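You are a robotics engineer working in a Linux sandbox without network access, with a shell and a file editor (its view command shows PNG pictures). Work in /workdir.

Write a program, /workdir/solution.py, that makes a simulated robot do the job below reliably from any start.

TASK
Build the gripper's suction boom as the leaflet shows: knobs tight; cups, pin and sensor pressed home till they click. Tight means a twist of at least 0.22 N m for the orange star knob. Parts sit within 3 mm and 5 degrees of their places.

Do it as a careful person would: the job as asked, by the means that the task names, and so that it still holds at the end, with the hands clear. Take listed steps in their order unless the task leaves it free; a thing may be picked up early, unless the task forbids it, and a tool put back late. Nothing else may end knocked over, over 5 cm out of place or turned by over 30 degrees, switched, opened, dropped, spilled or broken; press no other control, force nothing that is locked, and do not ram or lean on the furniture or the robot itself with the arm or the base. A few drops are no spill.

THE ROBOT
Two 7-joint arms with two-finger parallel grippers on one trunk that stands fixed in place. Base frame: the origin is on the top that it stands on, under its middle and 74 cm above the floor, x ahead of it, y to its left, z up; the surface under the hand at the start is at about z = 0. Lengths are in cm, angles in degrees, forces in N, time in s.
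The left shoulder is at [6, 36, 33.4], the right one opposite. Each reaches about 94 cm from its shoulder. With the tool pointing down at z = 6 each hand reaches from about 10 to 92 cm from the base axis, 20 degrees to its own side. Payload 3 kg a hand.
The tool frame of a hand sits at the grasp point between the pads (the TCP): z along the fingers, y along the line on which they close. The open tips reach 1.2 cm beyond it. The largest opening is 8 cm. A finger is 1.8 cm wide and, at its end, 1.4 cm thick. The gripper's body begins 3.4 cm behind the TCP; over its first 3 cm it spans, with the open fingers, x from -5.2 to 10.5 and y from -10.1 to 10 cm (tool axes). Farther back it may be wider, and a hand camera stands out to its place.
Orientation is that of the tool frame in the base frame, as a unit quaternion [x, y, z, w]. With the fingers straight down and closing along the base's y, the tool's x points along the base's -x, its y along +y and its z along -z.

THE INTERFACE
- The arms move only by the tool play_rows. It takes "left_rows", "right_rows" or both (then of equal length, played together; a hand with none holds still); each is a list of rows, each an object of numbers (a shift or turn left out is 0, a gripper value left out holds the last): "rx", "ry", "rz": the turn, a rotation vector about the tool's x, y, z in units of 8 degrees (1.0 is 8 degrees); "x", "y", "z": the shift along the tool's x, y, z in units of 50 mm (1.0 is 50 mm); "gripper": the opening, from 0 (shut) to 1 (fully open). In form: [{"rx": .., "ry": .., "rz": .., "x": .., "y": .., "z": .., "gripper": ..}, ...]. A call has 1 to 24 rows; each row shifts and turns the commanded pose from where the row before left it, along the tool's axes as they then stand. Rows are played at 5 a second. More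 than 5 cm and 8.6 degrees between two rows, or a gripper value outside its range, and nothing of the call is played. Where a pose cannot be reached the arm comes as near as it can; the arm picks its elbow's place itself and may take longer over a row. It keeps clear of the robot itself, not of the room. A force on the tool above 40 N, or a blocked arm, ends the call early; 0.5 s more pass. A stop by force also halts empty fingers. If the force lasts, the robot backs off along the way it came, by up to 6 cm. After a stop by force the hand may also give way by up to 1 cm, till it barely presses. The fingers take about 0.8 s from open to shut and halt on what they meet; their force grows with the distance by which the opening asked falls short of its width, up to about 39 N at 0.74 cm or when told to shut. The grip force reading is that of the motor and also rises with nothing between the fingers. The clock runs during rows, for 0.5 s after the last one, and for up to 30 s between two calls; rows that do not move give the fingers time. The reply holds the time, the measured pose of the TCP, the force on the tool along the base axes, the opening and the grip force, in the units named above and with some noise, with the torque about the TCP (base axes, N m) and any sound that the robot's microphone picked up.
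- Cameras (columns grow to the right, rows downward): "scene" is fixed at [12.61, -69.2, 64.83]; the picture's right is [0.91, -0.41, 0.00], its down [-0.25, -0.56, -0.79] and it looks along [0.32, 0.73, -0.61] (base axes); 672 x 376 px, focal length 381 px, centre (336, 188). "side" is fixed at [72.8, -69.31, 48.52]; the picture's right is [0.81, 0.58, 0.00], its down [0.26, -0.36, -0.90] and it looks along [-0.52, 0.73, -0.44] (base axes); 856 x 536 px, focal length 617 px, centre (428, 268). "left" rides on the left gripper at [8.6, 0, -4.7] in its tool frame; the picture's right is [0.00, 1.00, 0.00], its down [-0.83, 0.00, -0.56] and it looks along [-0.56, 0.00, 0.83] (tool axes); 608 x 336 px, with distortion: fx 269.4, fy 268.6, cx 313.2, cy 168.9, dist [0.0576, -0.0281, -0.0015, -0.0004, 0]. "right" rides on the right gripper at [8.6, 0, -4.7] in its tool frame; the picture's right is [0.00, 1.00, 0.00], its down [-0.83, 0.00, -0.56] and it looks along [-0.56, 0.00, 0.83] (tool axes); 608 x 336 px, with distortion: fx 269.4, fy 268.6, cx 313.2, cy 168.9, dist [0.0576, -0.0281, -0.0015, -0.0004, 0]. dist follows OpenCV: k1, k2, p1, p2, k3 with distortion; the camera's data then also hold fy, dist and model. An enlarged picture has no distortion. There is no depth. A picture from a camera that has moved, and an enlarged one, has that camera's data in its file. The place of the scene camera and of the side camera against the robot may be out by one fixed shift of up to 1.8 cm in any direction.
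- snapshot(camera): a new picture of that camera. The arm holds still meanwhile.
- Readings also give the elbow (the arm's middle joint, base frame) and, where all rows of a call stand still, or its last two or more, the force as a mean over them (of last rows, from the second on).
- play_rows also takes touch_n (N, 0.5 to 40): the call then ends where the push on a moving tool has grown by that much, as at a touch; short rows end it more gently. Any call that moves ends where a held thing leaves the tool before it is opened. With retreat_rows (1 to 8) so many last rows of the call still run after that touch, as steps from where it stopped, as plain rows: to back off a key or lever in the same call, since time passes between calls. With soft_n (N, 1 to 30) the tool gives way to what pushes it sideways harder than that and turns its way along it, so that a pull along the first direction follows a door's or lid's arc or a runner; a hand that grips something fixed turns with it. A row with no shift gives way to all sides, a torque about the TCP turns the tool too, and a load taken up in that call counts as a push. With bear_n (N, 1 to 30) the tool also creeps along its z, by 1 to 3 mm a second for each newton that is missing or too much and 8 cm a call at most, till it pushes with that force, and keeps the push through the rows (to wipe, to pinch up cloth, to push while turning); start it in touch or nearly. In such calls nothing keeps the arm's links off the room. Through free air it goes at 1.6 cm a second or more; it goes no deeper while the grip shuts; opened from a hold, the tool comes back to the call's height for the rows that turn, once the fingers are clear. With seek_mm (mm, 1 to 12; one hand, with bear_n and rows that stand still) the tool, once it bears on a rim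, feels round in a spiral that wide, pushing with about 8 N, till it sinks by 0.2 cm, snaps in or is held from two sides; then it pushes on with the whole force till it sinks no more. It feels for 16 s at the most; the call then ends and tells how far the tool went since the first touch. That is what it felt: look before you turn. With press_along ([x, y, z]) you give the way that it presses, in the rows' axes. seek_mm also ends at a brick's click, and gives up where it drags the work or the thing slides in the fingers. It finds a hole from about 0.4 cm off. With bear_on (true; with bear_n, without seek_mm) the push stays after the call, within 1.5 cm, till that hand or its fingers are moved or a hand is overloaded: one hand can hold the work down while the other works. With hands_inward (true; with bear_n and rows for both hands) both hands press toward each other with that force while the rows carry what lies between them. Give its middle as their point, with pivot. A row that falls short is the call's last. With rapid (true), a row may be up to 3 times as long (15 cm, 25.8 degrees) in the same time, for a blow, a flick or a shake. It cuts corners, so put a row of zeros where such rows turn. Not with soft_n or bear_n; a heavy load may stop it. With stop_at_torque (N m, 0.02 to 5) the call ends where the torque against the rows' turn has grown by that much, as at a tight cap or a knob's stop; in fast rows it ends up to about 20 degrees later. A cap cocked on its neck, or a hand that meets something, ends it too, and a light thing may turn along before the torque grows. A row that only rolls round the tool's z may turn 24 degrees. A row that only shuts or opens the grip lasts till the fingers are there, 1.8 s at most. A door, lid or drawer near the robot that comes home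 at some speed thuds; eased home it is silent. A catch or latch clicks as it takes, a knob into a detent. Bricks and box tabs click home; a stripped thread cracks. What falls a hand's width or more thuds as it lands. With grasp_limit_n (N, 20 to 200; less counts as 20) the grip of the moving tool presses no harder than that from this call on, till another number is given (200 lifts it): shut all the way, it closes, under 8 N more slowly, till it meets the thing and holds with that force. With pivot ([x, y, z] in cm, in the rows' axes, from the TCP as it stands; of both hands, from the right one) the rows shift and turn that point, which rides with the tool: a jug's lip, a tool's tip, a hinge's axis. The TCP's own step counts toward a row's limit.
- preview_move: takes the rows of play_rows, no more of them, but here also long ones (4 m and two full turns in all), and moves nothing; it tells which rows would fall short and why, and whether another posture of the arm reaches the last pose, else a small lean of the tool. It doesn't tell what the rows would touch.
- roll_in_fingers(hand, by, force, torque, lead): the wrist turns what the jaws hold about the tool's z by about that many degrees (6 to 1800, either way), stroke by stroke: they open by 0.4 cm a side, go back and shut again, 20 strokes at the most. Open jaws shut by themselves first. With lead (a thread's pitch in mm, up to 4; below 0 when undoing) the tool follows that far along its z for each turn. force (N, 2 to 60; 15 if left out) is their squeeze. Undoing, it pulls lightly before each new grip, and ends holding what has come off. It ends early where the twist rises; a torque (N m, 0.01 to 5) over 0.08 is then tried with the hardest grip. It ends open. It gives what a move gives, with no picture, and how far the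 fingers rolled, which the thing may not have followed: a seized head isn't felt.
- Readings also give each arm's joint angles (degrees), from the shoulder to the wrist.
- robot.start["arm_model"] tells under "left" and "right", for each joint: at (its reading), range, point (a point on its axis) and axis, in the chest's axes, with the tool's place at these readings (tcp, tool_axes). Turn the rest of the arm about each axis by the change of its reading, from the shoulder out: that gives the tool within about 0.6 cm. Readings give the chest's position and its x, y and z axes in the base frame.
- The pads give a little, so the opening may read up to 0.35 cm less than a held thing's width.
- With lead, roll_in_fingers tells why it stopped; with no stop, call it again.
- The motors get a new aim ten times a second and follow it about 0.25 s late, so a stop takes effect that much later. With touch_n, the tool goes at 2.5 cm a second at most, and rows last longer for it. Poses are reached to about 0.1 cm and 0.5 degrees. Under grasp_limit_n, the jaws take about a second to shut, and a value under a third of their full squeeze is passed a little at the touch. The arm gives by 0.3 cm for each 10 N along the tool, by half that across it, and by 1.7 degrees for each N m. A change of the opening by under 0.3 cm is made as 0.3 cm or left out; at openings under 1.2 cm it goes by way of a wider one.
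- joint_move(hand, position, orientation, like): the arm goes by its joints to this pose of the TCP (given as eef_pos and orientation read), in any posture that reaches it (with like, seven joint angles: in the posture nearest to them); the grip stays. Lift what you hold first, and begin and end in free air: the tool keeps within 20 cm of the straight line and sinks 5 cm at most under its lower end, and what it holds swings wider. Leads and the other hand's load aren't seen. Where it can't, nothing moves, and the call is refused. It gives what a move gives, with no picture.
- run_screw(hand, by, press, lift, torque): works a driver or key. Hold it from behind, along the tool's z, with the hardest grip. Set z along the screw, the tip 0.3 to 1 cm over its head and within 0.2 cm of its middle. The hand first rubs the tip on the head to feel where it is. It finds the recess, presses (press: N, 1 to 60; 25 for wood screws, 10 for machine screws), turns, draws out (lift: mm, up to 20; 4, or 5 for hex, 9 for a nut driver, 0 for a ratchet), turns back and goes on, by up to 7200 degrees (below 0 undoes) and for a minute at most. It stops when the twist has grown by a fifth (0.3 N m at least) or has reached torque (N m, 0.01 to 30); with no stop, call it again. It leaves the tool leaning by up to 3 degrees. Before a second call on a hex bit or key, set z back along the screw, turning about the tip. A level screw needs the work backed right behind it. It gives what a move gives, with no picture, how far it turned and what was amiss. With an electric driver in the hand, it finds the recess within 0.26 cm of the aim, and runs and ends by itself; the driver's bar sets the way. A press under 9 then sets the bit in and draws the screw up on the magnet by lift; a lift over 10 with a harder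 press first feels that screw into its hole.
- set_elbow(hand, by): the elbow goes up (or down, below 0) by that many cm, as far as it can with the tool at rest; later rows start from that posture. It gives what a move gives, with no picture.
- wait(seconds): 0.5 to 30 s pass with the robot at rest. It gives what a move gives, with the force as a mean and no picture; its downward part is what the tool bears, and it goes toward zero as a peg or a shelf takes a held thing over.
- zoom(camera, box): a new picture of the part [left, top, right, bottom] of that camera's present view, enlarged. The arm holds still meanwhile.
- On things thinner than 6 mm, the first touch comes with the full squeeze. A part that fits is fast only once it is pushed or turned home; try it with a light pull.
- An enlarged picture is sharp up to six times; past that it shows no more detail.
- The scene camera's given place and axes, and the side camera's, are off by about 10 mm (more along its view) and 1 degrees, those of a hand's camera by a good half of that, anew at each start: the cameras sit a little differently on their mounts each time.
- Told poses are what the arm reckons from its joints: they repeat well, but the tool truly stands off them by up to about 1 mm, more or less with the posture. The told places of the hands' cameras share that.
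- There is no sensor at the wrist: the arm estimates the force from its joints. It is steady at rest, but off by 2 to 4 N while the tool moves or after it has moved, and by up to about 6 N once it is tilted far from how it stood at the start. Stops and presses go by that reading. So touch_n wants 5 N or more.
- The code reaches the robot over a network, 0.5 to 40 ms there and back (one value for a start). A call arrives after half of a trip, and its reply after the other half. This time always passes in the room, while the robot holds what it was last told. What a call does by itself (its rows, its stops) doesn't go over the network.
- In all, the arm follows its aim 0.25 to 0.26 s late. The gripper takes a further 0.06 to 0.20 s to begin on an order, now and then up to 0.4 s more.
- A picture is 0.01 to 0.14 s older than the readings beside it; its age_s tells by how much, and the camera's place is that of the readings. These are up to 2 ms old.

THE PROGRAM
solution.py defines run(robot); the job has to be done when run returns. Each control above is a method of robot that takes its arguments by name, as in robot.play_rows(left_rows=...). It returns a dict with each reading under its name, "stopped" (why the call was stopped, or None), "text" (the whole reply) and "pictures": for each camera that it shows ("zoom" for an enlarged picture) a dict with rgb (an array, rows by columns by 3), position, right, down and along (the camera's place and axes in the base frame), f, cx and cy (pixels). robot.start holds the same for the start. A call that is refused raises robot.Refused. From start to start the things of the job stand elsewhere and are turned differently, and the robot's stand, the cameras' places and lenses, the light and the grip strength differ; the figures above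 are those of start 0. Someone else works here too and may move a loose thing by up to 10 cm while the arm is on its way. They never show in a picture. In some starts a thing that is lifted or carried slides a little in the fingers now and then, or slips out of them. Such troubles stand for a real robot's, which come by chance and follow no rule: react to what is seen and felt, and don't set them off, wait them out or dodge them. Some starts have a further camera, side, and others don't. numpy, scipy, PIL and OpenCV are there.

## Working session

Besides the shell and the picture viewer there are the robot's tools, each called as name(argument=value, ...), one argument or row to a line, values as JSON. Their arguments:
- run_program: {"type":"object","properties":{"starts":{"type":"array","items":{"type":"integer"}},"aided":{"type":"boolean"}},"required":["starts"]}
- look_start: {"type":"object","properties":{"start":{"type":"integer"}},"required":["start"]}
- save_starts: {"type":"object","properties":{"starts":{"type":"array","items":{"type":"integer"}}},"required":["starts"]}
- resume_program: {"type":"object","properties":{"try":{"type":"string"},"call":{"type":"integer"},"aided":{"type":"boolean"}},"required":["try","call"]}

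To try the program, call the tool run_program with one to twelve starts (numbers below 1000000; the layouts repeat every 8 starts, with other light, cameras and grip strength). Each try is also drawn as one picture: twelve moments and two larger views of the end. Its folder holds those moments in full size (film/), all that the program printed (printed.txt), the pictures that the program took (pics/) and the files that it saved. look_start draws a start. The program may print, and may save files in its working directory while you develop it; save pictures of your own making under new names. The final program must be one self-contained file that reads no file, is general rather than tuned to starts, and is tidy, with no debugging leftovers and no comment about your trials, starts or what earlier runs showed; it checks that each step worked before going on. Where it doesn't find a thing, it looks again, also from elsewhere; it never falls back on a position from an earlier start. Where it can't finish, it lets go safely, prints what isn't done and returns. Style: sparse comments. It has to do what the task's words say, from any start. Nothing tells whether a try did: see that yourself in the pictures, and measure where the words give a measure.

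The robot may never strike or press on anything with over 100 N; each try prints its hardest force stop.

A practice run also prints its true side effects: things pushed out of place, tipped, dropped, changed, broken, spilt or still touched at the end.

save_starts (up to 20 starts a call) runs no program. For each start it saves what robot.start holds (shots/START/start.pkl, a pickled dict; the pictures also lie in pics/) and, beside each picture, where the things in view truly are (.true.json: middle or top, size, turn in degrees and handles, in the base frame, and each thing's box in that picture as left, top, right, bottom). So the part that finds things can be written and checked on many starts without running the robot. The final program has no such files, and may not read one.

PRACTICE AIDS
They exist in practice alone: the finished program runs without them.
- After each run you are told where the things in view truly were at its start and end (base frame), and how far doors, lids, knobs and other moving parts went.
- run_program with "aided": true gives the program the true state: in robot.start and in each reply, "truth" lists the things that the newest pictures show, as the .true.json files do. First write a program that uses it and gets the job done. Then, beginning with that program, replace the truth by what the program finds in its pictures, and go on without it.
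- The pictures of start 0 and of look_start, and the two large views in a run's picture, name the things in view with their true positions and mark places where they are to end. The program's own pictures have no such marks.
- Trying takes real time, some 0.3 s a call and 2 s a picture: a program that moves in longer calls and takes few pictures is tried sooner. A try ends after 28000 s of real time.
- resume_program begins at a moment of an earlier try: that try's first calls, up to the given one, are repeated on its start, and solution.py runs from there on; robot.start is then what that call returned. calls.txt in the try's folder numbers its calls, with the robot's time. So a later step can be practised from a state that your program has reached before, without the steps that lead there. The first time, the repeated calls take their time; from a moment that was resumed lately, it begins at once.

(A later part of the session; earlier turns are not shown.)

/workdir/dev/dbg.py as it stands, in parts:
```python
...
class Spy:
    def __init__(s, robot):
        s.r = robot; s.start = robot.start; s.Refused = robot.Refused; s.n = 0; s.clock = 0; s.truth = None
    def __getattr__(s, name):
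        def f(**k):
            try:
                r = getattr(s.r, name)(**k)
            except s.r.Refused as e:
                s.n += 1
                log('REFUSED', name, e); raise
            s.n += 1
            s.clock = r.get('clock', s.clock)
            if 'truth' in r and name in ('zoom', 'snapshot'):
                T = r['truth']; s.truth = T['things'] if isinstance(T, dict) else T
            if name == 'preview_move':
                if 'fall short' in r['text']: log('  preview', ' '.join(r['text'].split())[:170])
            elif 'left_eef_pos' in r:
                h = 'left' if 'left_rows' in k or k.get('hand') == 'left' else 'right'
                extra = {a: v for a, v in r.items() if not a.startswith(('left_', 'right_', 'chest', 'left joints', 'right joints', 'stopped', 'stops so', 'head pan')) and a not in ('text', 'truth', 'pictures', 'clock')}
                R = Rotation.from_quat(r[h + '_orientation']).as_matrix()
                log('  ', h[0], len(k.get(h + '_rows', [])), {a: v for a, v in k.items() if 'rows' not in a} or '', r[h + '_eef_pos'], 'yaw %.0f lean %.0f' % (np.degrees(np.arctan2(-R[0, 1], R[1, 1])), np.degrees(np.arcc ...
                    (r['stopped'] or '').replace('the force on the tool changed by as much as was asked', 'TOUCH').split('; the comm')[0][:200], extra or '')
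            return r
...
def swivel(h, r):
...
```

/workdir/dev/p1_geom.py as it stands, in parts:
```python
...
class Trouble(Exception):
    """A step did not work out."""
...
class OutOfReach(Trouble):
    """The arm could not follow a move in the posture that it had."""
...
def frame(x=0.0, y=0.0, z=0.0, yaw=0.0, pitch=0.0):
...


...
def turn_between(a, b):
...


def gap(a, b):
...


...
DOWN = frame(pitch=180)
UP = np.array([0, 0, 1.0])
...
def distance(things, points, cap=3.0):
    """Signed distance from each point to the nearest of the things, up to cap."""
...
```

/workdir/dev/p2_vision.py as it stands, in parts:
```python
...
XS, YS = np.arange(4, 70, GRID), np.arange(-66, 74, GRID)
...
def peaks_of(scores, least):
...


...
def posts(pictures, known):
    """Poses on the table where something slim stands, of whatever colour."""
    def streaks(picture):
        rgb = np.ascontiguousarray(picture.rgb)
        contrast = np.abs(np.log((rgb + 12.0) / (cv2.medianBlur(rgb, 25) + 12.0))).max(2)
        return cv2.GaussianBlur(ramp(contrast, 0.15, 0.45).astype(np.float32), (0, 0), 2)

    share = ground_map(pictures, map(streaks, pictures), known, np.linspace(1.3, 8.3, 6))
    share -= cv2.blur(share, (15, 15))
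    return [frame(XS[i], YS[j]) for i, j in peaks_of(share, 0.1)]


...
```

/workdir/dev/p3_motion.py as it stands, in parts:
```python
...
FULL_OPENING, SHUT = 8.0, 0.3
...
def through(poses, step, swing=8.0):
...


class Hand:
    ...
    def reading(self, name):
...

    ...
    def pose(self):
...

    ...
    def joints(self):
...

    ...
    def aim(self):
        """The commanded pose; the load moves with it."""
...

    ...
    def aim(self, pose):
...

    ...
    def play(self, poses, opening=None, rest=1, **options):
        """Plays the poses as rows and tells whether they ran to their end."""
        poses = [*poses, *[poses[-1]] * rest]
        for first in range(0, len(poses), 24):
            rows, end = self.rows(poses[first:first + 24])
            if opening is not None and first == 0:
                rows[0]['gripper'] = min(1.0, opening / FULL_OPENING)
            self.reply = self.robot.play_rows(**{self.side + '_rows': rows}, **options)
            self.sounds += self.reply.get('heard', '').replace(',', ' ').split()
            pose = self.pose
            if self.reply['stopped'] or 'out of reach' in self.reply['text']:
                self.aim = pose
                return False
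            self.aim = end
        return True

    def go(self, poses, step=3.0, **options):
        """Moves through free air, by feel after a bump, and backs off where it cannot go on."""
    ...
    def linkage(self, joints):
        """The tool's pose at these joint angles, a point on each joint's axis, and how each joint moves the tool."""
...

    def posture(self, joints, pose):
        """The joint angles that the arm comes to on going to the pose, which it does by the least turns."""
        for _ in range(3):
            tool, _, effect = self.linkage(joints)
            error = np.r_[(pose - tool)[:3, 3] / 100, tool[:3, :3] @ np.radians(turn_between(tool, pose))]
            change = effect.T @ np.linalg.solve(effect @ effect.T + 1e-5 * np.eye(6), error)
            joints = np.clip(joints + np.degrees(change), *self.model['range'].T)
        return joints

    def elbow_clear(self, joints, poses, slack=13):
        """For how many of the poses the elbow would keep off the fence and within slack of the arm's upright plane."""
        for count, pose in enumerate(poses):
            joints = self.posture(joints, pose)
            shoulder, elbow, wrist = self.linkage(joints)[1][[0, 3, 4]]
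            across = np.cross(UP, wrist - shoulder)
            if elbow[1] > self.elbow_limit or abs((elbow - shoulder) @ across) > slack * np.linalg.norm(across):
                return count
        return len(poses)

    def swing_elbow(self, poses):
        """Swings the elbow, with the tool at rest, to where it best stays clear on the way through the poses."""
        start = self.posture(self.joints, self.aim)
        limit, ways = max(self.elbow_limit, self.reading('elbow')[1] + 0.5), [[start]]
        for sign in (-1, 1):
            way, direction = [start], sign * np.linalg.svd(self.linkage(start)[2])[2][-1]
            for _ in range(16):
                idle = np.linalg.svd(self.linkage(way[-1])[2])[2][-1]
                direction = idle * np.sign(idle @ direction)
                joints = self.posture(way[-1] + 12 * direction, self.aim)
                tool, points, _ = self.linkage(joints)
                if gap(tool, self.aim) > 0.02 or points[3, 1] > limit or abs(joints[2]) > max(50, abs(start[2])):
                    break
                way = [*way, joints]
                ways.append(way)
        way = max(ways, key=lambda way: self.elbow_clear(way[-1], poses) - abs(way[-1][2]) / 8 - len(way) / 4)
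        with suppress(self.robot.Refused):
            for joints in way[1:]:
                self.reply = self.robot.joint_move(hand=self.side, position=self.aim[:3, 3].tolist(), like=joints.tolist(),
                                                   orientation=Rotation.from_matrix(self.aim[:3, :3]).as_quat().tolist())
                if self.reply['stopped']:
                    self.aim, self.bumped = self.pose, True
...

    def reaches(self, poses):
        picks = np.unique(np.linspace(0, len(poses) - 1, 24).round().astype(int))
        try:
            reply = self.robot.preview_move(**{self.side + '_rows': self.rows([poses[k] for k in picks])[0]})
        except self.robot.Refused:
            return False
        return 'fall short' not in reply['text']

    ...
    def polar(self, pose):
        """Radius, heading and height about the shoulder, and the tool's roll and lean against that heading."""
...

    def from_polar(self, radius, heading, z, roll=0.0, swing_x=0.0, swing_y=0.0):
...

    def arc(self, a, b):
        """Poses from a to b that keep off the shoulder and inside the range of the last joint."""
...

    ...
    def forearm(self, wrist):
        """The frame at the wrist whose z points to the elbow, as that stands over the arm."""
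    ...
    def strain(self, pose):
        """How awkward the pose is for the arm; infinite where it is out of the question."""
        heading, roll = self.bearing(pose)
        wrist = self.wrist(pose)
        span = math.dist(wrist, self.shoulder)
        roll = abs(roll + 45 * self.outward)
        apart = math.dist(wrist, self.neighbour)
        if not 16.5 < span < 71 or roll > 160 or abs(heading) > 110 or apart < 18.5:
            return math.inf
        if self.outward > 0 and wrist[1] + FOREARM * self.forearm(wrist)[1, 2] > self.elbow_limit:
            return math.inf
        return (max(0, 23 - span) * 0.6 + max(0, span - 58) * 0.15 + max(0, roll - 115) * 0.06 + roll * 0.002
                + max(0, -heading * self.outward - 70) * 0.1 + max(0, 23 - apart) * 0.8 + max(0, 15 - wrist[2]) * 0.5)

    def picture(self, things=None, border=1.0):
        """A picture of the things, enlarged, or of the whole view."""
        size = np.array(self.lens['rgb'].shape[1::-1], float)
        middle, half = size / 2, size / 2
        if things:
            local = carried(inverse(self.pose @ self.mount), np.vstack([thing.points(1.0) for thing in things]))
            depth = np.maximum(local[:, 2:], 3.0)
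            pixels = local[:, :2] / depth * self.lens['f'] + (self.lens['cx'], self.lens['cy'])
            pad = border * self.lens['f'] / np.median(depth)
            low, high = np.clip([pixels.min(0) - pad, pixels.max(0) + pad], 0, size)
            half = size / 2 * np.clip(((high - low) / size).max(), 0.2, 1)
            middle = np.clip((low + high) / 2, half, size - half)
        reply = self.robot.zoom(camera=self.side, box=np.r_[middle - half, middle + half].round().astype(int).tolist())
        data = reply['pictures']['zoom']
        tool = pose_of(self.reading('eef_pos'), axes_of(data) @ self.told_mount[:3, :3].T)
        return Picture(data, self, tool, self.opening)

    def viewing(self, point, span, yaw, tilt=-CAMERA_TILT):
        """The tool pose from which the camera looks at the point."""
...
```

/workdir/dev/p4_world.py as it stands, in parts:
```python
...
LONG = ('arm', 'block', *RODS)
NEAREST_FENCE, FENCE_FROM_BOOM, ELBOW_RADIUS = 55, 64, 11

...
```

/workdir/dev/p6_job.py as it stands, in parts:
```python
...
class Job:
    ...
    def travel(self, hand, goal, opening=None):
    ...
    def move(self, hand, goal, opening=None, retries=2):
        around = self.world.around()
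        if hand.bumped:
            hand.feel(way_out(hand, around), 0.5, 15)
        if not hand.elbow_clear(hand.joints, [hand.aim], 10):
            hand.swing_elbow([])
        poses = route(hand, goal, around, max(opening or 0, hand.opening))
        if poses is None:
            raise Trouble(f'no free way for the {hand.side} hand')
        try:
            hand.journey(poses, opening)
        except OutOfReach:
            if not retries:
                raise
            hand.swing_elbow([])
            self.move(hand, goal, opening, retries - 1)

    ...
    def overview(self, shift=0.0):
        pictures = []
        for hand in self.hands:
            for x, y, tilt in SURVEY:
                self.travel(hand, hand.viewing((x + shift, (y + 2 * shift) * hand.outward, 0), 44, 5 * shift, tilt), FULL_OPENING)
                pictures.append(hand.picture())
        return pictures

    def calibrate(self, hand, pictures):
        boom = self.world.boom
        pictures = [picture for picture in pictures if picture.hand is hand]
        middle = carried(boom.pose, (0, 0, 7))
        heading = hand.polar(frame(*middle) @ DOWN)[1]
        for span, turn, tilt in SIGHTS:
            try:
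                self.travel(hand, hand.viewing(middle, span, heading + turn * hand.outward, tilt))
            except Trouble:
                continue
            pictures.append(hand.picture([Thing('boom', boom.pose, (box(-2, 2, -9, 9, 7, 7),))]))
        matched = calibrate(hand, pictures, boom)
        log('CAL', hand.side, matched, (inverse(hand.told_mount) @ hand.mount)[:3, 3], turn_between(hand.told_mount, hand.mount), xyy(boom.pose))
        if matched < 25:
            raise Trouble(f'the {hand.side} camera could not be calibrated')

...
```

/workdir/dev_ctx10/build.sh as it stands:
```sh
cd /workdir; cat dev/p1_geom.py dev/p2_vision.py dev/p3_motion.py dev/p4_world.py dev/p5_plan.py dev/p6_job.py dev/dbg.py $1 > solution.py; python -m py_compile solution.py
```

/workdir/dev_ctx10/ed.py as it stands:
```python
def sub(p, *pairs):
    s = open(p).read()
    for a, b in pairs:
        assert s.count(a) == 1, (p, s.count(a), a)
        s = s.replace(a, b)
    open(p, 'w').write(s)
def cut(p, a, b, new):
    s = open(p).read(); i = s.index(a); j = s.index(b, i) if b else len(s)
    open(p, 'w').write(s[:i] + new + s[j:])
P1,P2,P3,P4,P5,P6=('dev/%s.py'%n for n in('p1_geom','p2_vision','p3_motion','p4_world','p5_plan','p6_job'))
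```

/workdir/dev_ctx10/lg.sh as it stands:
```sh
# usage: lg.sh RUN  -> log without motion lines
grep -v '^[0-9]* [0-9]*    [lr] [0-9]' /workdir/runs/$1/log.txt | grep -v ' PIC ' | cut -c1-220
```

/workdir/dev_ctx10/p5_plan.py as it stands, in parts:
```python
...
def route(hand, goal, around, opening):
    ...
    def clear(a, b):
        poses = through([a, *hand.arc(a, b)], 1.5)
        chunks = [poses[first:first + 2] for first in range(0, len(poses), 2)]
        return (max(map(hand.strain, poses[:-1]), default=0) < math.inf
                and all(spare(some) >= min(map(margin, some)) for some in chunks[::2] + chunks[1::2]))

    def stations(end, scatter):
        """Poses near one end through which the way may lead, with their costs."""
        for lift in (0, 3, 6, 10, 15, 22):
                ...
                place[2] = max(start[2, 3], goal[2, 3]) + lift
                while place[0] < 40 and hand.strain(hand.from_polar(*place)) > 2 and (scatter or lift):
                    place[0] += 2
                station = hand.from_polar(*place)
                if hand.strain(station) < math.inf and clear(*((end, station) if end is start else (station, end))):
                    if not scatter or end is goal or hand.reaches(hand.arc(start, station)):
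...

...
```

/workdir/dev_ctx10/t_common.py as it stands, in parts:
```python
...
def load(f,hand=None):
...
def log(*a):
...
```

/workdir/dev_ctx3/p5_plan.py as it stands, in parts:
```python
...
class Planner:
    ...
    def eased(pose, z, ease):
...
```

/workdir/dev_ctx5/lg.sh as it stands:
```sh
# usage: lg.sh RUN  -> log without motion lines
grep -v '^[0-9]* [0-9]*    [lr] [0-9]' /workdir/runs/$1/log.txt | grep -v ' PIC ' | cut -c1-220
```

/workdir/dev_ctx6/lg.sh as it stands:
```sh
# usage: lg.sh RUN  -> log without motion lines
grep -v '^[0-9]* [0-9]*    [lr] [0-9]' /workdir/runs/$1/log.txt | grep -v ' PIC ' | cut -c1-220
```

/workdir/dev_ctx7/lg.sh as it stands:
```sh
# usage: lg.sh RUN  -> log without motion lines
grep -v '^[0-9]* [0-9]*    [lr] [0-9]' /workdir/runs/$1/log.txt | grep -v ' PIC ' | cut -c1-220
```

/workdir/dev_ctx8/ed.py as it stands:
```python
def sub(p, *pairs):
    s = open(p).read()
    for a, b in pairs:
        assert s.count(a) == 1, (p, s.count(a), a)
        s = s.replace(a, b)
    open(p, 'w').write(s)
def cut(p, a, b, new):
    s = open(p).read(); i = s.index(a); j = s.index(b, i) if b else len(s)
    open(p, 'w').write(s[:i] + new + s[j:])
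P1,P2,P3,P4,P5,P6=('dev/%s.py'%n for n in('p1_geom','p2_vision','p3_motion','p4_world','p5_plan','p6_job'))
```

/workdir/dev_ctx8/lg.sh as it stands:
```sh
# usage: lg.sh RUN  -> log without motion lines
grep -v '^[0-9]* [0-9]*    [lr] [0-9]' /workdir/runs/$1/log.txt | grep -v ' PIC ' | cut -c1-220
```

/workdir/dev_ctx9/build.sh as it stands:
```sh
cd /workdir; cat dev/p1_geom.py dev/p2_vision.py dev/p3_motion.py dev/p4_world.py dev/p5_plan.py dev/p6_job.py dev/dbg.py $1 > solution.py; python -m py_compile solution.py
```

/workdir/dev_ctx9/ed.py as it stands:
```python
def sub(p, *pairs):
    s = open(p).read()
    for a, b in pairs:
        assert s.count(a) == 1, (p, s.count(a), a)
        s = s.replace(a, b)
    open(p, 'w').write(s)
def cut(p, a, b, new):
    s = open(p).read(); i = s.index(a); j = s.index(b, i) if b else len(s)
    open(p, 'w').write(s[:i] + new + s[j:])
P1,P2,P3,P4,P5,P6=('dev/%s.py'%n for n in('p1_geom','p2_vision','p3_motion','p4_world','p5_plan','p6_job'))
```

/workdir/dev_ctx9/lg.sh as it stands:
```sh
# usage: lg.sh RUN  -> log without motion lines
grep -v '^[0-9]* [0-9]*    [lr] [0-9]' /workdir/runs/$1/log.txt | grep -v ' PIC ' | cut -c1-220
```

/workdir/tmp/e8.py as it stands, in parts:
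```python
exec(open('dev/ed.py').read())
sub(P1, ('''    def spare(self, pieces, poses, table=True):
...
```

```bash
cd /workdir; cat > /tmp/e3.py <<'EOF'
exec(open('dev/ed.py').read())
sub(P2,("""    return [frame(XS[i], YS[j]) for i, j in peaks_of(share, 0.1)]
""","""    poses = (frame(XS[i], YS[j]) for i, j in peaks_of(share, 0.1))
    return (pose for pose in poses if distance(known, pose[:3, 3] + np.outer(range(1, 10), UP)).min() > 0.6)
"""))
sub(P3,("""            across = np.cross(UP, wrist - shoulder)
            if elbow[1] > self.elbow_limit or abs((elbow - shoulder) @ across) > slack * np.linalg.norm(across):
""","""            across = np.cross(UP, wrist - shoulder)
            astray = max(abs((elbow - shoulder) @ across) / np.linalg.norm(across), abs(joints[2]) / 3.2)
            if elbow[1] > self.elbow_limit or astray > slack:
"""))
sub('dev/dbg.py',("not in ('text', 'truth', 'pictures', 'clock')}","not in ('text', 'truth', 'pictures', 'clock')}\n                extra = {a: v for a, v in extra.items() if s.said.get(a) != v or a == 'heard'}; s.said.update(extra)"),
("s.truth = None\n","s.truth = None; s.said = {}\n"),
("{a: v for a, v in k.items() if 'rows' not in a} or ''","{a: v for a, v in k.items() if 'rows' not in a and name != 'joint_move'} or ('JM' if name == 'joint_move' else '')"),
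("'sw %.0f' % swivel(h, r),","'sw %.0f q3 %.0f' % (swivel(h, r), r[h + '_joint angles'][2]),"))
EOF
python /tmp/e3.py; python dev/t26.py; sh dev/build.sh
```

```text
0.12746310234069824 6 [[24.0, 5.2], [32.8, 11.6], [34.4, -8.8], [41.2, 8.8], [38.4, 8.0], [46.0, 10.0]]
(0.14900432527065277, 1.0, 28.86)
    24.0 5.2 (0.14889250695705414, 1.0, 28.86)
    32.8 11.6 (0.01621529646217823, 1.0, 18.46)
    34.4 -8.8 (0.03251822665333748, 1.0, 10.14)
    41.2 8.8 (0.26472407579421997, 1.0, 19.240000000000002)
    38.4 8.0 (0.5367624759674072, 1.0, 5.720000000000001)
0.5301551818847656 7 [[24.0, 5.2], [40.8, -24.8], [40.8, -20.4], [40.8, -28.4], [40.8, -31.2], [27.6, -39.6], [23.2, 0.8]]
(0.18583546983386703, 0.9999999999999999, 130.26000000000002)
    24.0 5.2 (0.18581939347370893, 0.9999999999999999, 130.26000000000002)
    40.8 -24.8 (0.05037690271853921, 1.0, 129.22)
    40.8 -20.4 (0.06261017616048004, 1.0, 128.70000000000002)
    40.8 -28.4 (0.06163115268311347, 0.9999999999999999, 129.48000000000002)
    40.8 -31.2 (0.057261347525801316, 1.0, 130.52)
0.26158905029296875 10 [[24.4, 4.8], [33.6, 26.4], [40.8, -20.4], [40.8, -23.6], [40.8, -33.2], [40.8, -29.6], [35.2, 27.2], [32.4, 31.6]]
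(0.1742757186293602, 1.0, 86.32000000000001)
    24.4 4.8 (0.17440471798181534, 1.0, 86.32000000000001)
    33.6 26.4 (0.17272130797987115, 1.0, 37.96)
    40.8 -20.4 (0.06261017616048004, 1.0, 128.70000000000002)
    40.8 -23.6 (0.055750326523857724, 1.0, 128.96)
    40.8 -33.2 (0.04420008643927327, 1.0, 130.52)
(0.25857075754293174, 1.0, 67.08000000000001) [ 0.006 -0.037  0.   ]
```

run_program(
  starts=[29,33],
)

```text
start 29: the program ran to its end; ended at 2618 s after 1591 calls; force stops 0; side effects: none; picture: runs/037_start29/film.png
truly, at the start (base frame, cm): black cup arm middle [17.7, 21.8, 3.7], turned -59.0 degrees; yellow stem spring middle [39.2, 21.0, 1.7], turned -70.0 degrees; black cup arm middle [30.6, 22.5, 3.7], turned -90.0 degrees; yellow stem spring middle [45.6, 18.6, 1.7], turned -88.0 degrees; black cup arm middle [35.7, 40.3, 3.7], turned -96.0 degrees; yellow stem spring middle [32.1, 34.8, 1.7], turned -59.0 degrees; red locator block middle [28.1, -38.5, 1.5], turned -96.0 degrees; blue bellows cup middle [43.0, -29.0, 2.9], turned -90.0 degrees; blue bellows cup middle [43.0, -37.0, 2.9], turned -90.0 degrees; blue bellows cup middle [43.0, -45.0, 2.9], turned -90.0 degrees; tall locating pin middle [26.0, -47.0, 5.6], turned -90.0 degrees; orange-tipped sensor middle [32.0, -47.0, 4.6], turned -90.0 degrees; orange star knob middle [41.5, 12.4, 1.2], turned -113.0 degrees; orange star knob middle [37.1, -4.5, 1.2], turned -93.0 degrees; orange star knob middle [43.2, 2.2, 1.2], turned -56.0 degrees; orange star knob middle [43.5, -9.5, 1.2], turned -110.0 degrees
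truly, at the end (base frame, cm): black cup arm middle [32.3, -23.5, 8.9], turned -90.0 degrees; yellow stem spring middle [35.1, 9.4, 9.9], turned -24.0 degrees; black cup arm middle [27.7, -12.5, 8.9], turned 90.0 degrees; yellow stem spring middle [24.9, -12.5, 9.9], turned 166.0 degrees; black cup arm middle [32.3, 9.5, 8.9], turned -90.0 degrees; yellow stem spring middle [35.0, -23.5, 9.9], turned -79.0 degrees; red locator block middle [30.0, -1.5, 6.7], turned -91.0 degrees; blue bellows cup middle [35.0, -23.5, 13.7], turned -150.0 degrees; blue bellows cup middle [25.0, -12.5, 13.7], turned -45.0 degrees; blue bellows cup middle [35.0, 9.5, 13.7], turned -30.0 degrees; tall locating pin middle [25.0, -1.4, 12.3], turned 14.0 degrees; orange-tipped sensor middle [35.0, -1.5, 11.2], turned -14.0 degrees; orange star knob middle [30.0, -23.5, 9.4], turned 28.0 degrees; orange star knob middle [30.0, 9.5, 9.4], turned 86.0 degrees; orange star knob middle [30.0, -12.5, 9.4], turned 77.0 degrees; orange star knob middle [30.0, -1.5, 9.4], turned -139.0 degrees
The boom is built.

start 33: the program ran to its end; ended at 284 s after 1606 calls; force stops 0; side effects: none; picture: runs/037_start33/film.png
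truly, at the start (base frame, cm): black cup arm middle [26.8, 48.5, 3.7], turned -79.0 degrees; yellow stem spring middle [35.2, 40.4, 1.7], turned -66.0 degrees; black cup arm middle [12.0, 51.4, 3.7], turned -98.0 degrees; yellow stem spring middle [35.3, 46.1, 1.7], turned -71.0 degrees; black cup arm middle [20.0, 60.2, 3.7], turned -61.0 degrees; yellow stem spring middle [35.6, 60.6, 1.7], turned -94.0 degrees; red locator block middle [24.0, -10.5, 1.5], turned -114.0 degrees; blue bellows cup middle [38.0, -4.0, 2.9], turned -90.0 degrees; blue bellows cup middle [38.0, -12.0, 2.9], turned -90.0 degrees; blue bellows cup middle [38.0, -20.0, 2.9], turned -90.0 degrees; tall locating pin middle [21.0, -22.0, 5.6], turned -90.0 degrees; orange-tipped sensor middle [27.0, -22.0, 4.6], turned -90.0 degrees; orange star knob middle [39.1, 33.3, 1.2], turned -100.0 degrees; orange star knob middle [29.1, 15.1, 1.2], turned -127.0 degrees; orange star knob middle [32.4, 31.9, 1.2], turned -70.0 degrees; orange star knob middle [32.4, 5.7, 1.2], turned -121.0 degrees
truly, at the end (base frame, cm): black cup arm middle [26.8, 48.5, 3.7], turned -79.0 degrees; yellow stem spring middle [35.2, 40.4, 1.7], turned -66.0 degrees; black cup arm middle [12.0, 51.4, 3.7], turned -98.0 degrees; yellow stem spring middle [35.3, 46.1, 1.7], turned -71.0 degrees; black cup arm middle [20.0, 60.2, 3.7], turned -61.0 degrees; yellow stem spring middle [35.6, 60.6, 1.7], turned -94.0 degrees; red locator block middle [24.0, -10.5, 1.5], turned -114.0 degrees; blue bellows cup middle [38.0, -4.0, 2.9], turned -90.0 degrees; blue bellows cup middle [38.0, -12.0, 2.9], turned -90.0 degrees; blue bellows cup middle [38.0, -20.0, 2.9], turned -90.0 degrees; tall locating pin middle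 [21.0, -22.0, 5.6], turned -90.0 degrees; orange-tipped sensor middle [27.0, -22.0, 4.6], turned -90.0 degrees; orange star knob middle [39.1, 33.3, 1.2], turned -100.0 degrees; orange star knob middle [29.1, 15.1, 1.2], turned -127.0 degrees; orange star knob middle [32.4, 31.9, 1.2], turned -70.0 degrees; orange star knob middle [32.4, 5.7, 1.2], turned -121.0 degrees
Stopped: the arm could not be brought to stud 1
Not done: the arm at stud 1 is not mounted; the arm at stud 3 is not mounted; the arm at stud 4 is not mounted; the block at stud 2 is not mounted; the knob at stud 1 is not mounted; the knob at stud 2 is not mounted; the knob at stud 3 is not mounted; the knob at stud 4 is not mounted; the spring at stud 1 is not mounted; the spring at stud 3 is not mounted; the spring at stud 4 is not mounted; the cup at stud 1 is not mounted; the cup at stud 3 is not mounted; the cup at stud 4 is not mounted; the sensor at stud 2 is not mounted; the pin at stud 2 is not mounted
```

```bash
cd /workdir; grep -c JM runs/037_start29/log.txt; sh dev/lg.sh 037_start29 | grep "SWING\|TROUBLE\|REFUSED" | cut -c1-260| head -30; echo; sh dev/lg.sh 037_start33 | grep -v "^[0-9]* [0-9]* \(arm\|cup\|knob\|spring\|block\) " | awk '{k=$3 $4 $5; if(k!=p) print; p=k}' | head -30 | cut -c1-250
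```

```text
68
91 132 TROUBLE the left hand was stopped: stopped in row 4 (left hand): the held thing left the tool; the commanded pose is now the measured one
225 413 SWING 6 [ 40.33  24.74 -34.84 139.5  -12.51  13.2   80.42] [  0.3   20.54   0.85 136.09 -49.21  21.17 106.55] [ 1.3  -0.04 -1.35  0.21  0.61 -0.57 -0.45] [-0.   -0.   -0.05]
309 539 SWING 3 [-32.31 -41.12  16.68 110.32  11.51 109.18 -15.82] [ -4.32 -38.16   2.34 110.75   1.48 107.34  -2.11] [-0.38 -0.04  0.16  0.05  0.02  0.06 -0.29] [-0.02 -0.    0.02]
319 552 SWING 4 [38.61 39.98 34.19 97.59  6.52 68.51 51.54] [65.14 34.72  2.59 96.59 26.08 72.74 39.33] [-0.64 -0.02  0.81  0.01 -0.58 -0.14  0.47] [-0.06  0.02  0.04]
363 584 SWING 2 [ 83.86   9.33 -12.65 153.25 -26.69   7.62  52.65] [ 68.24   9.33   1.3  152.34 -35.94   9.    59.52] [ 1.76 -0.03 -1.7   0.16  0.94 -0.4  -0.62] [-0.    0.02  0.02]
374 602 SWING 4 [30.5  45.34 35.06 82.72  5.22 75.68 58.63] [54.42 39.97  2.48 81.68 26.68 79.84 46.82] [-0.42  0.03  0.62  0.02 -0.28 -0.14  0.38] [-0.04 -0.04 -0.05]
407 656 SWING 4 [ 37.28 -42.13 -18.92 110.13 -13.43 109.89  18.3 ] [  0.   -38.1    0.03 110.74  -0.02 107.33  -0.06] [-0.   -0.1   0.07  0.06 -0.08 -0.03 -0.14] [ 0.   -0.02 -0.02]
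426 692 SWING 6 [-50.17 -17.72  55.   169.76  23.32  41.73  30.62] [ -7.37 -11.53   4.99 170.58   1.04  38.98  46.24] [-0.13  0.03  0.11 -0.08 -0.04  0.22 -0.04] [ 0.01 -0.   -0.  ]
500 833 SWING 4 [ 37.32  33.38  38.66  98.29 -35.27  89.36 -16.77] [ 65.25  27.31   5.09  99.61 -20.98  83.   -26.41] [-1.25  0.09  1.31 -0.11 -0.32  0.3   0.31] [ 0.04 -0.04  0.  ]
784 1359 SWING 6 [   4.16   29.63   39.02  128.52  -35.03   32.72 -124.82] [  45.57   22.49    0.12  130.41    0.06   27.19 -149.07] [ 0.43  0.01 -0.42 -0.01  0.34  0.01 -0.33] [ 0.02 -0.03 -0.01]
942 1650 SWING 3 [33.57 36.51 25.57 91.74 18.59 67.41 62.09] [53.35 34.01  0.96 90.7  32.83 71.89 54.2 ] [-0.25 -0.01  0.34 -0.1  -0.03 -0.09  0.3 ] [ 0.01 -0.05 -0.01]
959 1678 TROUBLE the left hand was stopped: stopped in row 18 (left hand): the held thing left the tool; the commanded pose is now the measured one
974 1698 SWING 4 [ 27.06 -31.43 -31.57 140.75 -13.65 101.54   5.8 ] [ -6.67 -26.51  -1.92 141.32  -5.41  98.93  -7.28] [ 1.57 -0.09 -1.38  0.08 -0.29  0.07  0.58] [-0.01 -0.01 -0.01]
1287 2207 SWING 2 [  4.17  11.85  17.45 149.78 -10.73  19.28   1.4 ] [ 20.09  11.22   3.2  149.95  -1.91  18.92  -4.97] [-0.39 -0.02  0.3  -0.05 -0.19  0.18  0.17] [ 0.03 -0.   -0.  ]
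1302 2234 SWING 4 [ 34.73  13.44  33.37 133.18 -12.67  36.16 -57.84] [ 67.2   11.15   1.44 133.43  -0.64  35.38 -66.35] [-2.6   0.05  2.56  0.07 -1.06 -0.08  0.75] [-0.03 -0.   -0.04]
1323 2261 TROUBLE the left hand was stopped: stopped in row 4 (left hand): the held thing left the tool; the commanded pose is now the measured one
1341 2282 SWING 5 [  31.42  -15.99  -44.02  169.11   -4.57   26.98 -111.92] [  -2.44  -12.07   -3.64  168.64   18.36   28.17 -127.57] [ 0.74 -0.03 -0.76  0.06 -0.26 -0.17  0.17] [ 0. -0.  0.]
1350 2291 SWING 4 [-11.89  -7.27  38.03 161.69 -37.14  46.27 -33.4 ] [ 21.27  -5.62   3.96 161.16 -41.69  48.73 -30.11] [-1.47 -0.08  1.44  0.04  0.19 -0.13 -0.19] [-0.   -0.02  0.01]
1379 2330 SWING 4 [ 27.43 -18.8  -36.29 168.55 -28.08  33.19 -27.56] [  0.09 -16.11  -4.08 169.57  -9.74  30.2  -40.17] [ 0.31  0.01 -0.42 -0.07 -0.16  0.1   0.17] [ 0.01 -0.02 -0.02]
1521 2528 SWING 3 [  3.58 -28.69  23.77 169.17  18.46  38.97 -64.49] [ 22.12 -26.94   1.17 169.68   1.42  37.34 -52.59] [-0.82  0.04  0.93  0.02  0.68  0.06 -0.51] [ 0.04 -0.01 -0.01]

16 18 SWING 5 [ -5.86 -12.56  37.94 124.12  17.76  84.    25.57] [ 37.3   -9.85  -2.46 124.54  11.05  82.05  31.84] [-3.1   0.05  2.86 -0.04  0.65  0.15 -0.54] [ 0.01 -0.01  0.02]
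33 34 boom [25.04 18.96  0.   -0.12  0.  ] (0.25456609763745996, 0.8035927635598622, 1156.96) [np.float32(6.9940195), np.float32(0.846184)]
33 34 leaflet [45.36 21.87  0.3   2.83 30.  ] (0.5498580575703147, 0.967170289176667, 260.52) 0.8345310368731165
43 46   preview right hand would fall short: row 3 (row 3: the arm would meet the other arm; short by 0.9 cm and 2.0 degrees; no clear posture reaches the last pose from here; it does wi
69 75 CAL right 62.12830133032186 [-0.09 -0.1  -1.31] [-0.16 -0.01  0.16] [24.98 17.99  0.   -0.06  0.  ]
82 94 SWING 1 [ 94.53 -79.03 -62.27 172.96 -57.7   85.93  44.37] [ 90.41 -72.64 -58.36 173.72 -53.49  79.78  40.67] [ 0.19 -0.16 -0.04 -0.02 -0.01  0.22  0.13] [-0.02 -0.01  0.  ]
83 94 SWING 0 [ 90.52 -72.8  -58.47 173.7  -53.61  79.93  40.78] [ 90.52 -72.8  -58.47 173.7  -53.61  79.93  40.78] [ 0.08  0.    0.07 -0.    0.11  0.07  0.02] [-0.02 -0.01  0.  ]
125 94 NO ROUTE 0 d0125.pkl
125 94 SWING 0 [ 90.52 -72.8  -58.47 173.7  -53.61  79.93  40.78] [ 90.52 -72.8  -58.47 173.7  -53.61  79.93  40.78] [ 0.08  0.    0.07 -0.    0.11  0.07  0.02] [-0.02 -0.01  0.  ]
128 94 CAL left 52.85260641566549 [-0.59 -0.03 -1.04] [-0.11 -0.51 -0.22] [25.01 17.92  0.    0.02  0.  ]
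128 94 rack [ 23.95 -22.     0.    -0.19   0.  ] (0.2948151201128485, 0.8783148677542232, 391.56000000000006)
128 94 SWING 0 [ 90.52 -72.8  -58.47 173.7  -53.61  79.93  40.78] [ 90.52 -72.8  -58.47 173.7  -53.61  79.93  40.78] [ 0.08  0.    0.07 -0.    0.11  0.07  0.02] [-0.02 -0.01  0.  ]
192 94   preview left hand would fall short: row 10 (row 10: joint 7 at its end (1 is at the shoulder); short by 0.7 cm and 2.0 degrees; another posture of the arm reaches the last pose)
193 94 SWING 0 [ 90.52 -72.8  -58.47 173.7  -53.61  79.93  40.78] [ 90.52 -72.8  -58.47 173.7  -53.61  79.93  40.78] [ 0.08  0.    0.07 -0.    0.11  0.07  0.02] [-0.02 -0.01  0.  ]
194 94   preview left hand would fall short: row 10 (row 10: joint 7 at its end (1 is at the shoulder); short by 0.7 cm and 2.0 degrees; another posture of the arm reaches the last pose)
195 94 SWING 0 [ 90.52 -72.8  -58.47 173.7  -53.61  79.93  40.78] [ 90.52 -72.8  -58.47 173.7  -53.61  79.93  40.78] [ 0.08  0.    0.07 -0.    0.11  0.07  0.02] [-0.02 -0.01  0.  ]
196 94   preview left hand would fall short: row 10 (row 10: joint 7 at its end (1 is at the shoulder); short by 0.7 cm and 2.0 degrees; another posture of the arm reaches the last pose)
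197 94 SWING 0 [ 90.52 -72.8  -58.47 173.7  -53.61  79.93  40.78] [ 90.52 -72.8  -58.47 173.7  -53.61  79.93  40.78] [ 0.08  0.    0.07 -0.    0.11  0.07  0.02] [-0.02 -0.01  0.  ]
255 94   preview left hand would fall short: row 1, 2 (row 1: the arm would meet the robot's body; short by 2.7 cm and 5.0 degrees; another posture of the arm reaches the last pose)
298 94 NO ROUTE 26 d0298.pkl
298 94 SWING 0 [ 90.52 -72.8  -58.47 173.7  -53.61  79.93  40.78] [ 90.52 -72.8  -58.47 173.7  -53.61  79.93  40.78] [ 0.08  0.    0.07 -0.    0.11  0.07  0.02] [-0.02 -0.01  0.  ]
490 94 LEADS arm []
490 94 SWING 0 [ 90.52 -72.8  -58.47 173.7  -53.61  79.93  40.78] [ 90.52 -72.8  -58.47 173.7  -53.61  79.93  40.78] [ 0.08  0.    0.07 -0.    0.11  0.07  0.02] [-0.02 -0.01  0.  ]
521 94 TROUBLE no hand finds a place to look from
522 94 SWING 0 [ 90.52 -72.8  -58.47 173.7  -53.61  79.93  40.78] [ 90.52 -72.8  -58.47 173.7  -53.61  79.93  40.78] [ 0.08  0.    0.07 -0.    0.11  0.07  0.02] [-0.02 -0.01  0.  ]
546 94 TROUBLE no hand finds a place to look from
547 94 SWING 0 [ 90.52 -72.8  -58.47 173.7  -53.61  79.93  40.78] [ 90.52 -72.8  -58.47 173.7  -53.61  79.93  40.78] [ 0.08  0.    0.07 -0.    0.11  0.07  0.02] [-0.02 -0.01  0.  ]
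571 94 TROUBLE no hand finds a place to look from
572 94 SWING 0 [ 90.52 -72.8  -58.47 173.7  -53.61  79.93  40.78] [ 90.52 -72.8  -58.47 173.7  -53.61  79.93  40.78] [ 0.08  0.    0.07 -0.    0.11  0.07  0.02] [-0.02 -0.01  0.  ]
596 94 TROUBLE no hand finds a place to look from
```

```bash
cd /workdir; awk '$1>=68 && $1<=90' runs/037_start33/log.txt | grep -v PIC | cut -c1-330; grep END runs/037_start*/log.txt; sh dev/lg.sh 037_start29 | grep -A12 "TROUBLE" | grep "TROUBLE\|ENTER\|PLAN" | cut -c1-200
```

```text
68 75    r 16  [27.6, 19.07, 18.92] yaw 1 lean 25 F [-1.0, -1.3, 1.2] Tz 0.02 op 8.0 0.1 E [ 15 -18  59] sw 2 q3 -2  
69 75 CAL right 62.12830133032186 [-0.09 -0.1  -1.31] [-0.16 -0.01  0.16] [24.98 17.99  0.   -0.06  0.  ]
71 82    r 24  [40.83, -27.59, 53.32] yaw 0 lean 5 F [-0.2, 1.1, 0.6] Tz 0.01 op 8.0 0.1 E [ -1 -46  63] sw -18 q3 -21  
72 84    r 8  [36.1, -36.03, 61.94] yaw 0 lean 0 F [-1.0, -0.1, 0.9] Tz -0.05 op 8.0 0.0 E [ -4 -48  62] sw -27 q3 -20  
74 89    l 20  [28.15, 14.96, 28.41] yaw -44 lean 34 F [0.2, -0.8, 2.2] Tz -0.03 op 8.0 0.0 E [ 5 37 66] sw -0 q3 0  
77 91    l 8  [28.16, 14.87, 16.38] yaw -44 lean 34 F [0.6, -1.9, 1.0] Tz 0.01 op 8.0 0.1 E [11 32 65] sw -0 q3 1  
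80 93    l 6  [23.06, 19.7, 20.86] yaw -44 lean 5 F [-0.8, -1.5, -0.9] Tz -0.04 op 8.0 0.1 E [16 66 43] sw 64 q3 -62  
82 94    l 0 JM [23.06, 19.73, 20.85] yaw -44 lean 5 F [-0.5, -1.7, -0.2] Tz 0.1 op 8.0 0.0 E [13 65 47] sw 56 q3 -58  
82 94 SWING 1 [ 94.53 -79.03 -62.27 172.96 -57.7   85.93  44.37] [ 90.41 -72.64 -58.36 173.72 -53.49  79.78  40.67] [ 0.19 -0.16 -0.04 -0.02 -0.01  0.22  0.13] [-0.02 -0.01  0.  ]
83 94 SWING 0 [ 90.52 -72.8  -58.47 173.7  -53.61  79.93  40.78] [ 90.52 -72.8  -58.47 173.7  -53.61  79.93  40.78] [ 0.08  0.    0.07 -0.    0.11  0.07  0.02] [-0.02 -0.01  0.  ]
83 94 SWING 0 [ 90.52 -72.8  -58.47 173.7  -53.61  79.93  40.78] [ 90.52 -72.8  -58.47 173.7  -53.61  79.93  40.78] [ 0.08  0.    0.07 -0.    0.11  0.07  0.02] [-0.02 -0.01  0.  ]
83 94 SWING 0 [ 90.52 -72.8  -58.47 173.7  -53.61  79.93  40.78] [ 90.52 -72.8  -58.47 173.7  -53.61  79.93  40.78] [ 0.08  0.    0.07 -0.    0.11  0.07  0.02] [-0.02 -0.01  0.  ]
84 94 SWING 0 [ 90.52 -72.8  -58.47 173.7  -53.61  79.93  40.78] [ 90.52 -72.8  -58.47 173.7  -53.61  79.93  40.78] [ 0.08  0.    0.07 -0.    0.11  0.07  0.02] [-0.02 -0.01  0.  ]
84 94 SWING 0 [ 90.52 -72.8  -58.47 173.7  -53.61  79.93  40.78] [ 90.52 -72.8  -58.47 173.7  -53.61  79.93  40.78] [ 0.08  0.    0.07 -0.    0.11  0.07  0.02] [-0.02 -0.01  0.  ]
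84 94 SWING 0 [ 90.52 -72.8  -58.47 173.7  -53.61  79.93  40.78] [ 90.52 -72.8  -58.47 173.7  -53.61  79.93  40.78] [ 0.08  0.    0.07 -0.    0.11  0.07  0.02] [-0.02 -0.01  0.  ]
85 94 SWING 0 [ 90.52 -72.8  -58.47 173.7  -53.61  79.93  40.78] [ 90.52 -72.8  -58.47 173.7  -53.61  79.93  40.78] [ 0.08  0.    0.07 -0.    0.11  0.07  0.02] [-0.02 -0.01  0.  ]
85 94 SWING 0 [ 90.52 -72.8  -58.47 173.7  -53.61  79.93  40.78] [ 90.52 -72.8  -58.47 173.7  -53.61  79.93  40.78] [ 0.08  0.    0.07 -0.    0.11  0.07  0.02] [-0.02 -0.01  0.  ]
86 94 SWING 0 [ 90.52 -72.8  -58.47 173.7  -53.61  79.93  40.78] [ 90.52 -72.8  -58.47 173.7  -53.61  79.93  40.78] [ 0.08  0.    0.07 -0.    0.11  0.07  0.02] [-0.02 -0.01  0.  ]
86 94 SWING 0 [ 90.52 -72.8  -58.47 173.7  -53.61  79.93  40.78] [ 90.52 -72.8  -58.47 173.7  -53.61  79.93  40.78] [ 0.08  0.    0.07 -0.    0.11  0.07  0.02] [-0.02 -0.01  0.  ]
86 94 SWING 0 [ 90.52 -72.8  -58.47 173.7  -53.61  79.93  40.78] [ 90.52 -72.8  -58.47 173.7  -53.61  79.93  40.78] [ 0.08  0.    0.07 -0.    0.11  0.07  0.02] [-0.02 -0.01  0.  ]
87 94 SWING 0 [ 90.52 -72.8  -58.47 173.7  -53.61  79.93  40.78] [ 90.52 -72.8  -58.47 173.7  -53.61  79.93  40.78] [ 0.08  0.    0.07 -0.    0.11  0.07  0.02] [-0.02 -0.01  0.  ]
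87 94 SWING 0 [ 90.52 -72.8  -58.47 173.7  -53.61  79.93  40.78] [ 90.52 -72.8  -58.47 173.7  -53.61  79.93  40.78] [ 0.08  0.    0.07 -0.    0.11  0.07  0.02] [-0.02 -0.01  0.  ]
87 94 SWING 0 [ 90.52 -72.8  -58.47 173.7  -53.61  79.93  40.78] [ 90.52 -72.8  -58.47 173.7  -53.61  79.93  40.78] [ 0.08  0.    0.07 -0.    0.11  0.07  0.02] [-0.02 -0.01  0.  ]
88 94 SWING 0 [ 90.52 -72.8  -58.47 173.7  -53.61  79.93  40.78] [ 90.52 -72.8  -58.47 173.7  -53.61  79.93  40.78] [ 0.08  0.    0.07 -0.    0.11  0.07  0.02] [-0.02 -0.01  0.  ]
88 94 SWING 0 [ 90.52 -72.8  -58.47 173.7  -53.61  79.93  40.78] [ 90.52 -72.8  -58.47 173.7  -53.61  79.93  40.78] [ 0.08  0.    0.07 -0.    0.11  0.07  0.02] [-0.02 -0.01  0.  ]
runs/037_start29/log.txt:1591 2618 END 324.25521242
runs/037_start33/log.txt:1606 284 END 163.792558288
91 132 TROUBLE the left hand was stopped: stopped in row 4 (left hand): the held thing left the tool; the commanded pose is now the measured one
104 148 ENTER knob [ 37.06 -12.36   1.04] None False
114 178 PLAN knob right stage 36.63 [0.   0.   3.31 0.   0.   0.   0.   0.09] carry [  0.     0.     0.71  -2.36 -17.9  -14.88] lean 18 45 [0. 0. 1.] [ 56.56 -33.98   2.54  89.45 117.  ]
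140 229 ENTER knob [ 56.5  -32.84   1.04] None False
146 251 PLAN knob right stage 35.09 [0.   0.   3.07 0.   0.   0.   0.   0.09] carry [  0.     0.     0.71  -9.42 -16.32 -59.49] lean 18 45 [0. 0. 1.] [ 56.56 -33.98   2.57  44.69 117.  ]
959 1678 TROUBLE the left hand was stopped: stopped in row 18 (left hand): the held thing left the tool; the commanded pose is now the measured one
1003 1728 ENTER knob [44.95 -9.79  1.53] None False
1009 1742 PLAN knob right stage 20.99 [0.   0.   3.4  0.   0.   0.   0.   0.07] carry [  0.     0.05   1.8   60.36 -60.36  74.54] lean 12 36 [0. 0. 1.] [  43.02  -11.59    0.92 -120.     66.  ]
1035 1788 ENTER knob [ 42.26 -10.95   1.42] None False
1323 2261 TROUBLE the left hand was stopped: stopped in row 4 (left hand): the held thing left the tool; the commanded pose is now the measured one
1335 2271 ENTER spring [36.01 33.9   1.  ] None False
1346 2284 PLAN spring left stage 7.12 [0.   0.   2.   0.   0.   0.   0.   0.18] carry [-0.64  0.    0.6   0.   72.    0.  ] lean 18 54 [0. 0. 1.] [ 37.73  37.45   3.41 120.   162.  ]
1374 2325 ENTER spring [38.6  36.12  1.61] None False
```

```bash
cd /workdir; cat > /tmp/e4.py <<'EOF'
exec(open('dev/ed.py').read())
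cut(P3,"    def posture(","    def reaches(",'''    def posture(self, joints, pose):
        """The joint angles that the arm comes to on going to the pose, which it does by the least turns."""
        low, high = self.model['range'].T
        for _ in range(3):
            tool, _, effect = self.linkage(joints)
            error = np.r_[(pose - tool)[:3, 3] / 100, tool[:3, :3] @ np.radians(turn_between(tool, pose))]
            for _ in range(2):
                change = np.degrees(effect.T @ np.linalg.solve(effect @ effect.T + 1e-4 * np.eye(6), error))
                effect = effect * np.where(change > 0, joints < high, joints > low)
            joints = np.clip(joints + change, low, high)
        return joints

    def elbow_clear(self, joints, poses, slack=13, margin=2):
        """For how many of the poses the elbow would stay within slack of the arm's upright plane, and off the fence."""
        limit = max(self.elbow_limit - margin, self.linkage(joints)[1][3, 1] + 0.1)
        strays = []
        for pose in poses:
            joints = self.posture(joints, pose)
            shoulder, elbow, wrist = self.linkage(joints)[1][[0, 3, 4]]
            if elbow[1] > limit:
                break
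            across = np.cross(UP, wrist - shoulder)
            strays.append(max(abs((elbow - shoulder) @ across) / np.linalg.norm(across), abs(joints[2]) / 3.2) > slack)
        return [*strays, True].index(True), len(strays)

    def swing_elbow(self, poses):
        """Swings the elbow, with the tool at rest, to where it best stays clear on the way through the poses."""
        start = self.posture(self.joints, self.aim)
        limit, ways = max(self.elbow_limit - 2, self.reading('elbow')[1] + 0.5), [[start]]
        for sign in (-1, 1):
            way, direction = [start], sign * np.linalg.svd(self.linkage(start)[2])[2][-1]
            for _ in range(16):
                idle = np.linalg.svd(self.linkage(way[-1])[2])[2][-1]
                direction = idle * np.sign(idle @ direction)
                joints = self.posture(way[-1] + 12 * direction, self.aim)
                tool, points, _ = self.linkage(joints)
                if gap(tool, self.aim) > 0.05 or points[3, 1] > limit or abs(joints[2]) > max(50, abs(start[2])):
                    break
                way = [*way, joints]
                ways.append(way)
        way = max(ways, key=lambda way: sum(self.elbow_clear(way[-1], poses)) - abs(way[-1][2]) / 8 - len(way) / 4)
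        with suppress(self.robot.Refused):
            for joints in way[1:]:
                self.reply = self.robot.joint_move(hand=self.side, position=self.aim[:3, 3].tolist(), like=joints.tolist(),
                                                   orientation=Rotation.from_matrix(self.aim[:3, :3]).as_quat().tolist())
                if self.reply['stopped']:
                    self.aim, self.bumped = self.pose, True
                    raise Trouble(f'the {self.side} elbow was stopped')
        log('SWING', len(way) - 1, start.round(), way[-1].round())

    def journey(self, poses, opening):
        """Moves through the poses, and swings the elbow back on the way where it would stray."""
        poses = through([self.aim, *poses], 3.0 if self.load else 4.0)
        while poses:
            if self.elbow_clear(self.joints, poses)[0] < len(poses):
                self.swing_elbow(poses)
            straight, safe = self.elbow_clear(self.joints, poses)
            count = straight or min(safe, 3)
            if not count:
                raise OutOfReach(f'the {self.side} elbow has no room')
            self.go(poses[:count], 4.5, opening=opening, rest=2)
            poses = poses[count:]

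''')
sub(P3,("""        poses = [*poses, *[poses[-1]] * rest]
""","""        if self.outward > 0 and gap(self.aim, poses[-1]) > 2 and self.elbow_clear(self.joints, poses, margin=0)[1] < len(poses):
            log('ELBOW GUARD')
            return False
        poses = [*poses, *[poses[-1]] * rest]
"""),
("self.forearm(wrist)[1, 2] > self.elbow_limit:","self.forearm(wrist)[1, 2] > self.elbow_limit - 2:"),
("""    def picture(self, things""","""    def eased(self, pose):
        \"\"\"The pose, taken farther from the shoulder where it would fold the arm up.\"\"\"
        place = self.polar(pose)
        while place[0] < 40 and self.strain(self.from_polar(*place)) > 1.2:
            place[0] += 2
        return self.from_polar(*place)

    def picture(self, things"""))
sub(P4,("ELBOW_RADIUS = 55, 64, 11","ELBOW_RADIUS = 55, 64, 9"))
sub(P5,("""                while place[0] < 40 and hand.strain(hand.from_polar(*place)) > 2 and (scatter or lift):
                    place[0] += 2
                station = hand.from_polar(*place)
""","""                station = hand.eased(hand.from_polar(*place)) if scatter or lift else hand.from_polar(*place)
"""),
("max(map(hand.strain, poses[:-1]), default=0) < math.inf","max(map(hand.strain, poses[:-1]), default=0) < max(hand.strain(a), hand.strain(b)) + 2"))
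sub(P6,("if not hand.elbow_clear(hand.joints, [hand.aim], 10):","if not hand.elbow_clear(hand.joints, [hand.aim], 10)[0]:"),
("self.travel(hand, hand.viewing(middle, span, heading + turn * hand.outward, tilt))","self.travel(hand, hand.eased(hand.viewing(middle, span, heading + turn * hand.outward, tilt)))"),
("self.travel(hand, hand.viewing((x + shift, (y + 2 * shift) * hand.outward, 0), 44, 5 * shift, tilt), FULL_OPENING)","view = hand.viewing((x + shift, (y + 2 * shift) * hand.outward, 0), 44, 5 * shift, tilt)\n                self.travel(hand, hand.eased(view), FULL_OPENING)"))
EOF
python /tmp/e4.py; cat > dev/t27.py <<'EOF'
exec(open('dev/t_common.py').read())
class R: start=pickle.load(open('shots/1/start.pkl','rb'))
h=Hand(R,'left'); np.set_printoptions(precision=1)
a=frame(28.16,14.87,16.38,-44,34)@DOWN; b=frame(23.06,19.7,20.86,-44,5)@DOWN
q=h.joints
for p in through([h.aim,*h.arc(h.aim,a)],3): q=h.posture(q,p)
print(q,h.linkage(q)[1][3],h.strain(a),h.strain(b),math.dist(h.wrist(b),h.shoulder))
for d in(0,1):
  q0=h.posture(q+[q[2]-d,0,d-q[2],0,0,0,0],a)
  for p in through([a,*h.arc(a,b)],4):
    q0=h.posture(q0,p); T,P,_=h.linkage(q0); print(q0,P[3],round(gap(T,p),2),round(math.dist(h.wrist(p),h.shoulder),1),round(math.dist(P[0],P[4]),1))
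t=time.time(); h.elbow_clear(q,[a]*20); print(time.time()-t)
M,chest,D=pickle.load(open('runs/036_start1/ik.pkl','rb')); E=[]
for d in [d for d in D if d[0]=='rows' and d[-1]]:
    q=d[1]
    for p in d[3]: q=h.posture(q,p)
    E.append(np.linalg.norm(h.linkage(q)[1][3]-d[7]))
print(np.percentile(E,[50,90,100]))
for side in('left','right'):
    g=Hand(R,side)
    print([round(g.strain(g.viewing((x,y*g.outward,0),44,0,t)),1) for x,y,t in ((28, 42, -34), (42, 42, -25), (44, 8, -20), (28, 8, -34))])
EOF
python dev/t27.py
```

```text
[ 10.3  -4.1  33.6 148.9   2.   68.5  -2.1] [ 9.7 30.7 65.4] 0.08927403462889703 2.5826573296410986 18.84455420465576
[ 43.7 -12.9   0.  156.7  -0.1  63.   -0.2] [ 6.7 35.3 66. ] 0.0 31.0 31.0
[ 43.7 -23.2   0.  164.2  -0.1  58.6  -0.2] [ 2.5 39.4 65.7] 0.0 26.8 26.8
[ 43.7 -34.8  -0.  171.3  -0.1  55.7  -0.2] [-2.1 43.8 64.1] 0.0 22.8 22.8
[ 46.2 -43.7  -3.1 174.   -2.6  55.    1.7] [-4.7 47.8 61.9] 2.28 18.8 21.3
[ 42.7 -12.9   1.  156.7   0.1  63.   -0.4] [ 6.6 35.2 66. ] 0.0 31.0 31.0
[ 42.8 -23.2   1.  164.2   0.3  58.6  -0.5] [ 2.3 39.2 65.7] 0.0 26.8 26.8
[ 43.  -34.8   0.9 171.3   0.5  55.7  -0.7] [-2.3 43.6 64.1] 0.0 22.8 22.8
[ 30.4 -44.3  16.6 174.   13.8  55.4 -10.6] [-9.3 42.3 61.5] 2.06 18.8 21.3
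0.015526533126831055
[0.1 0.3 2.3]
[0.1, 0.1, 0.2, 0.2]
[0.1, 0.1, 0.2, 0.2]
```

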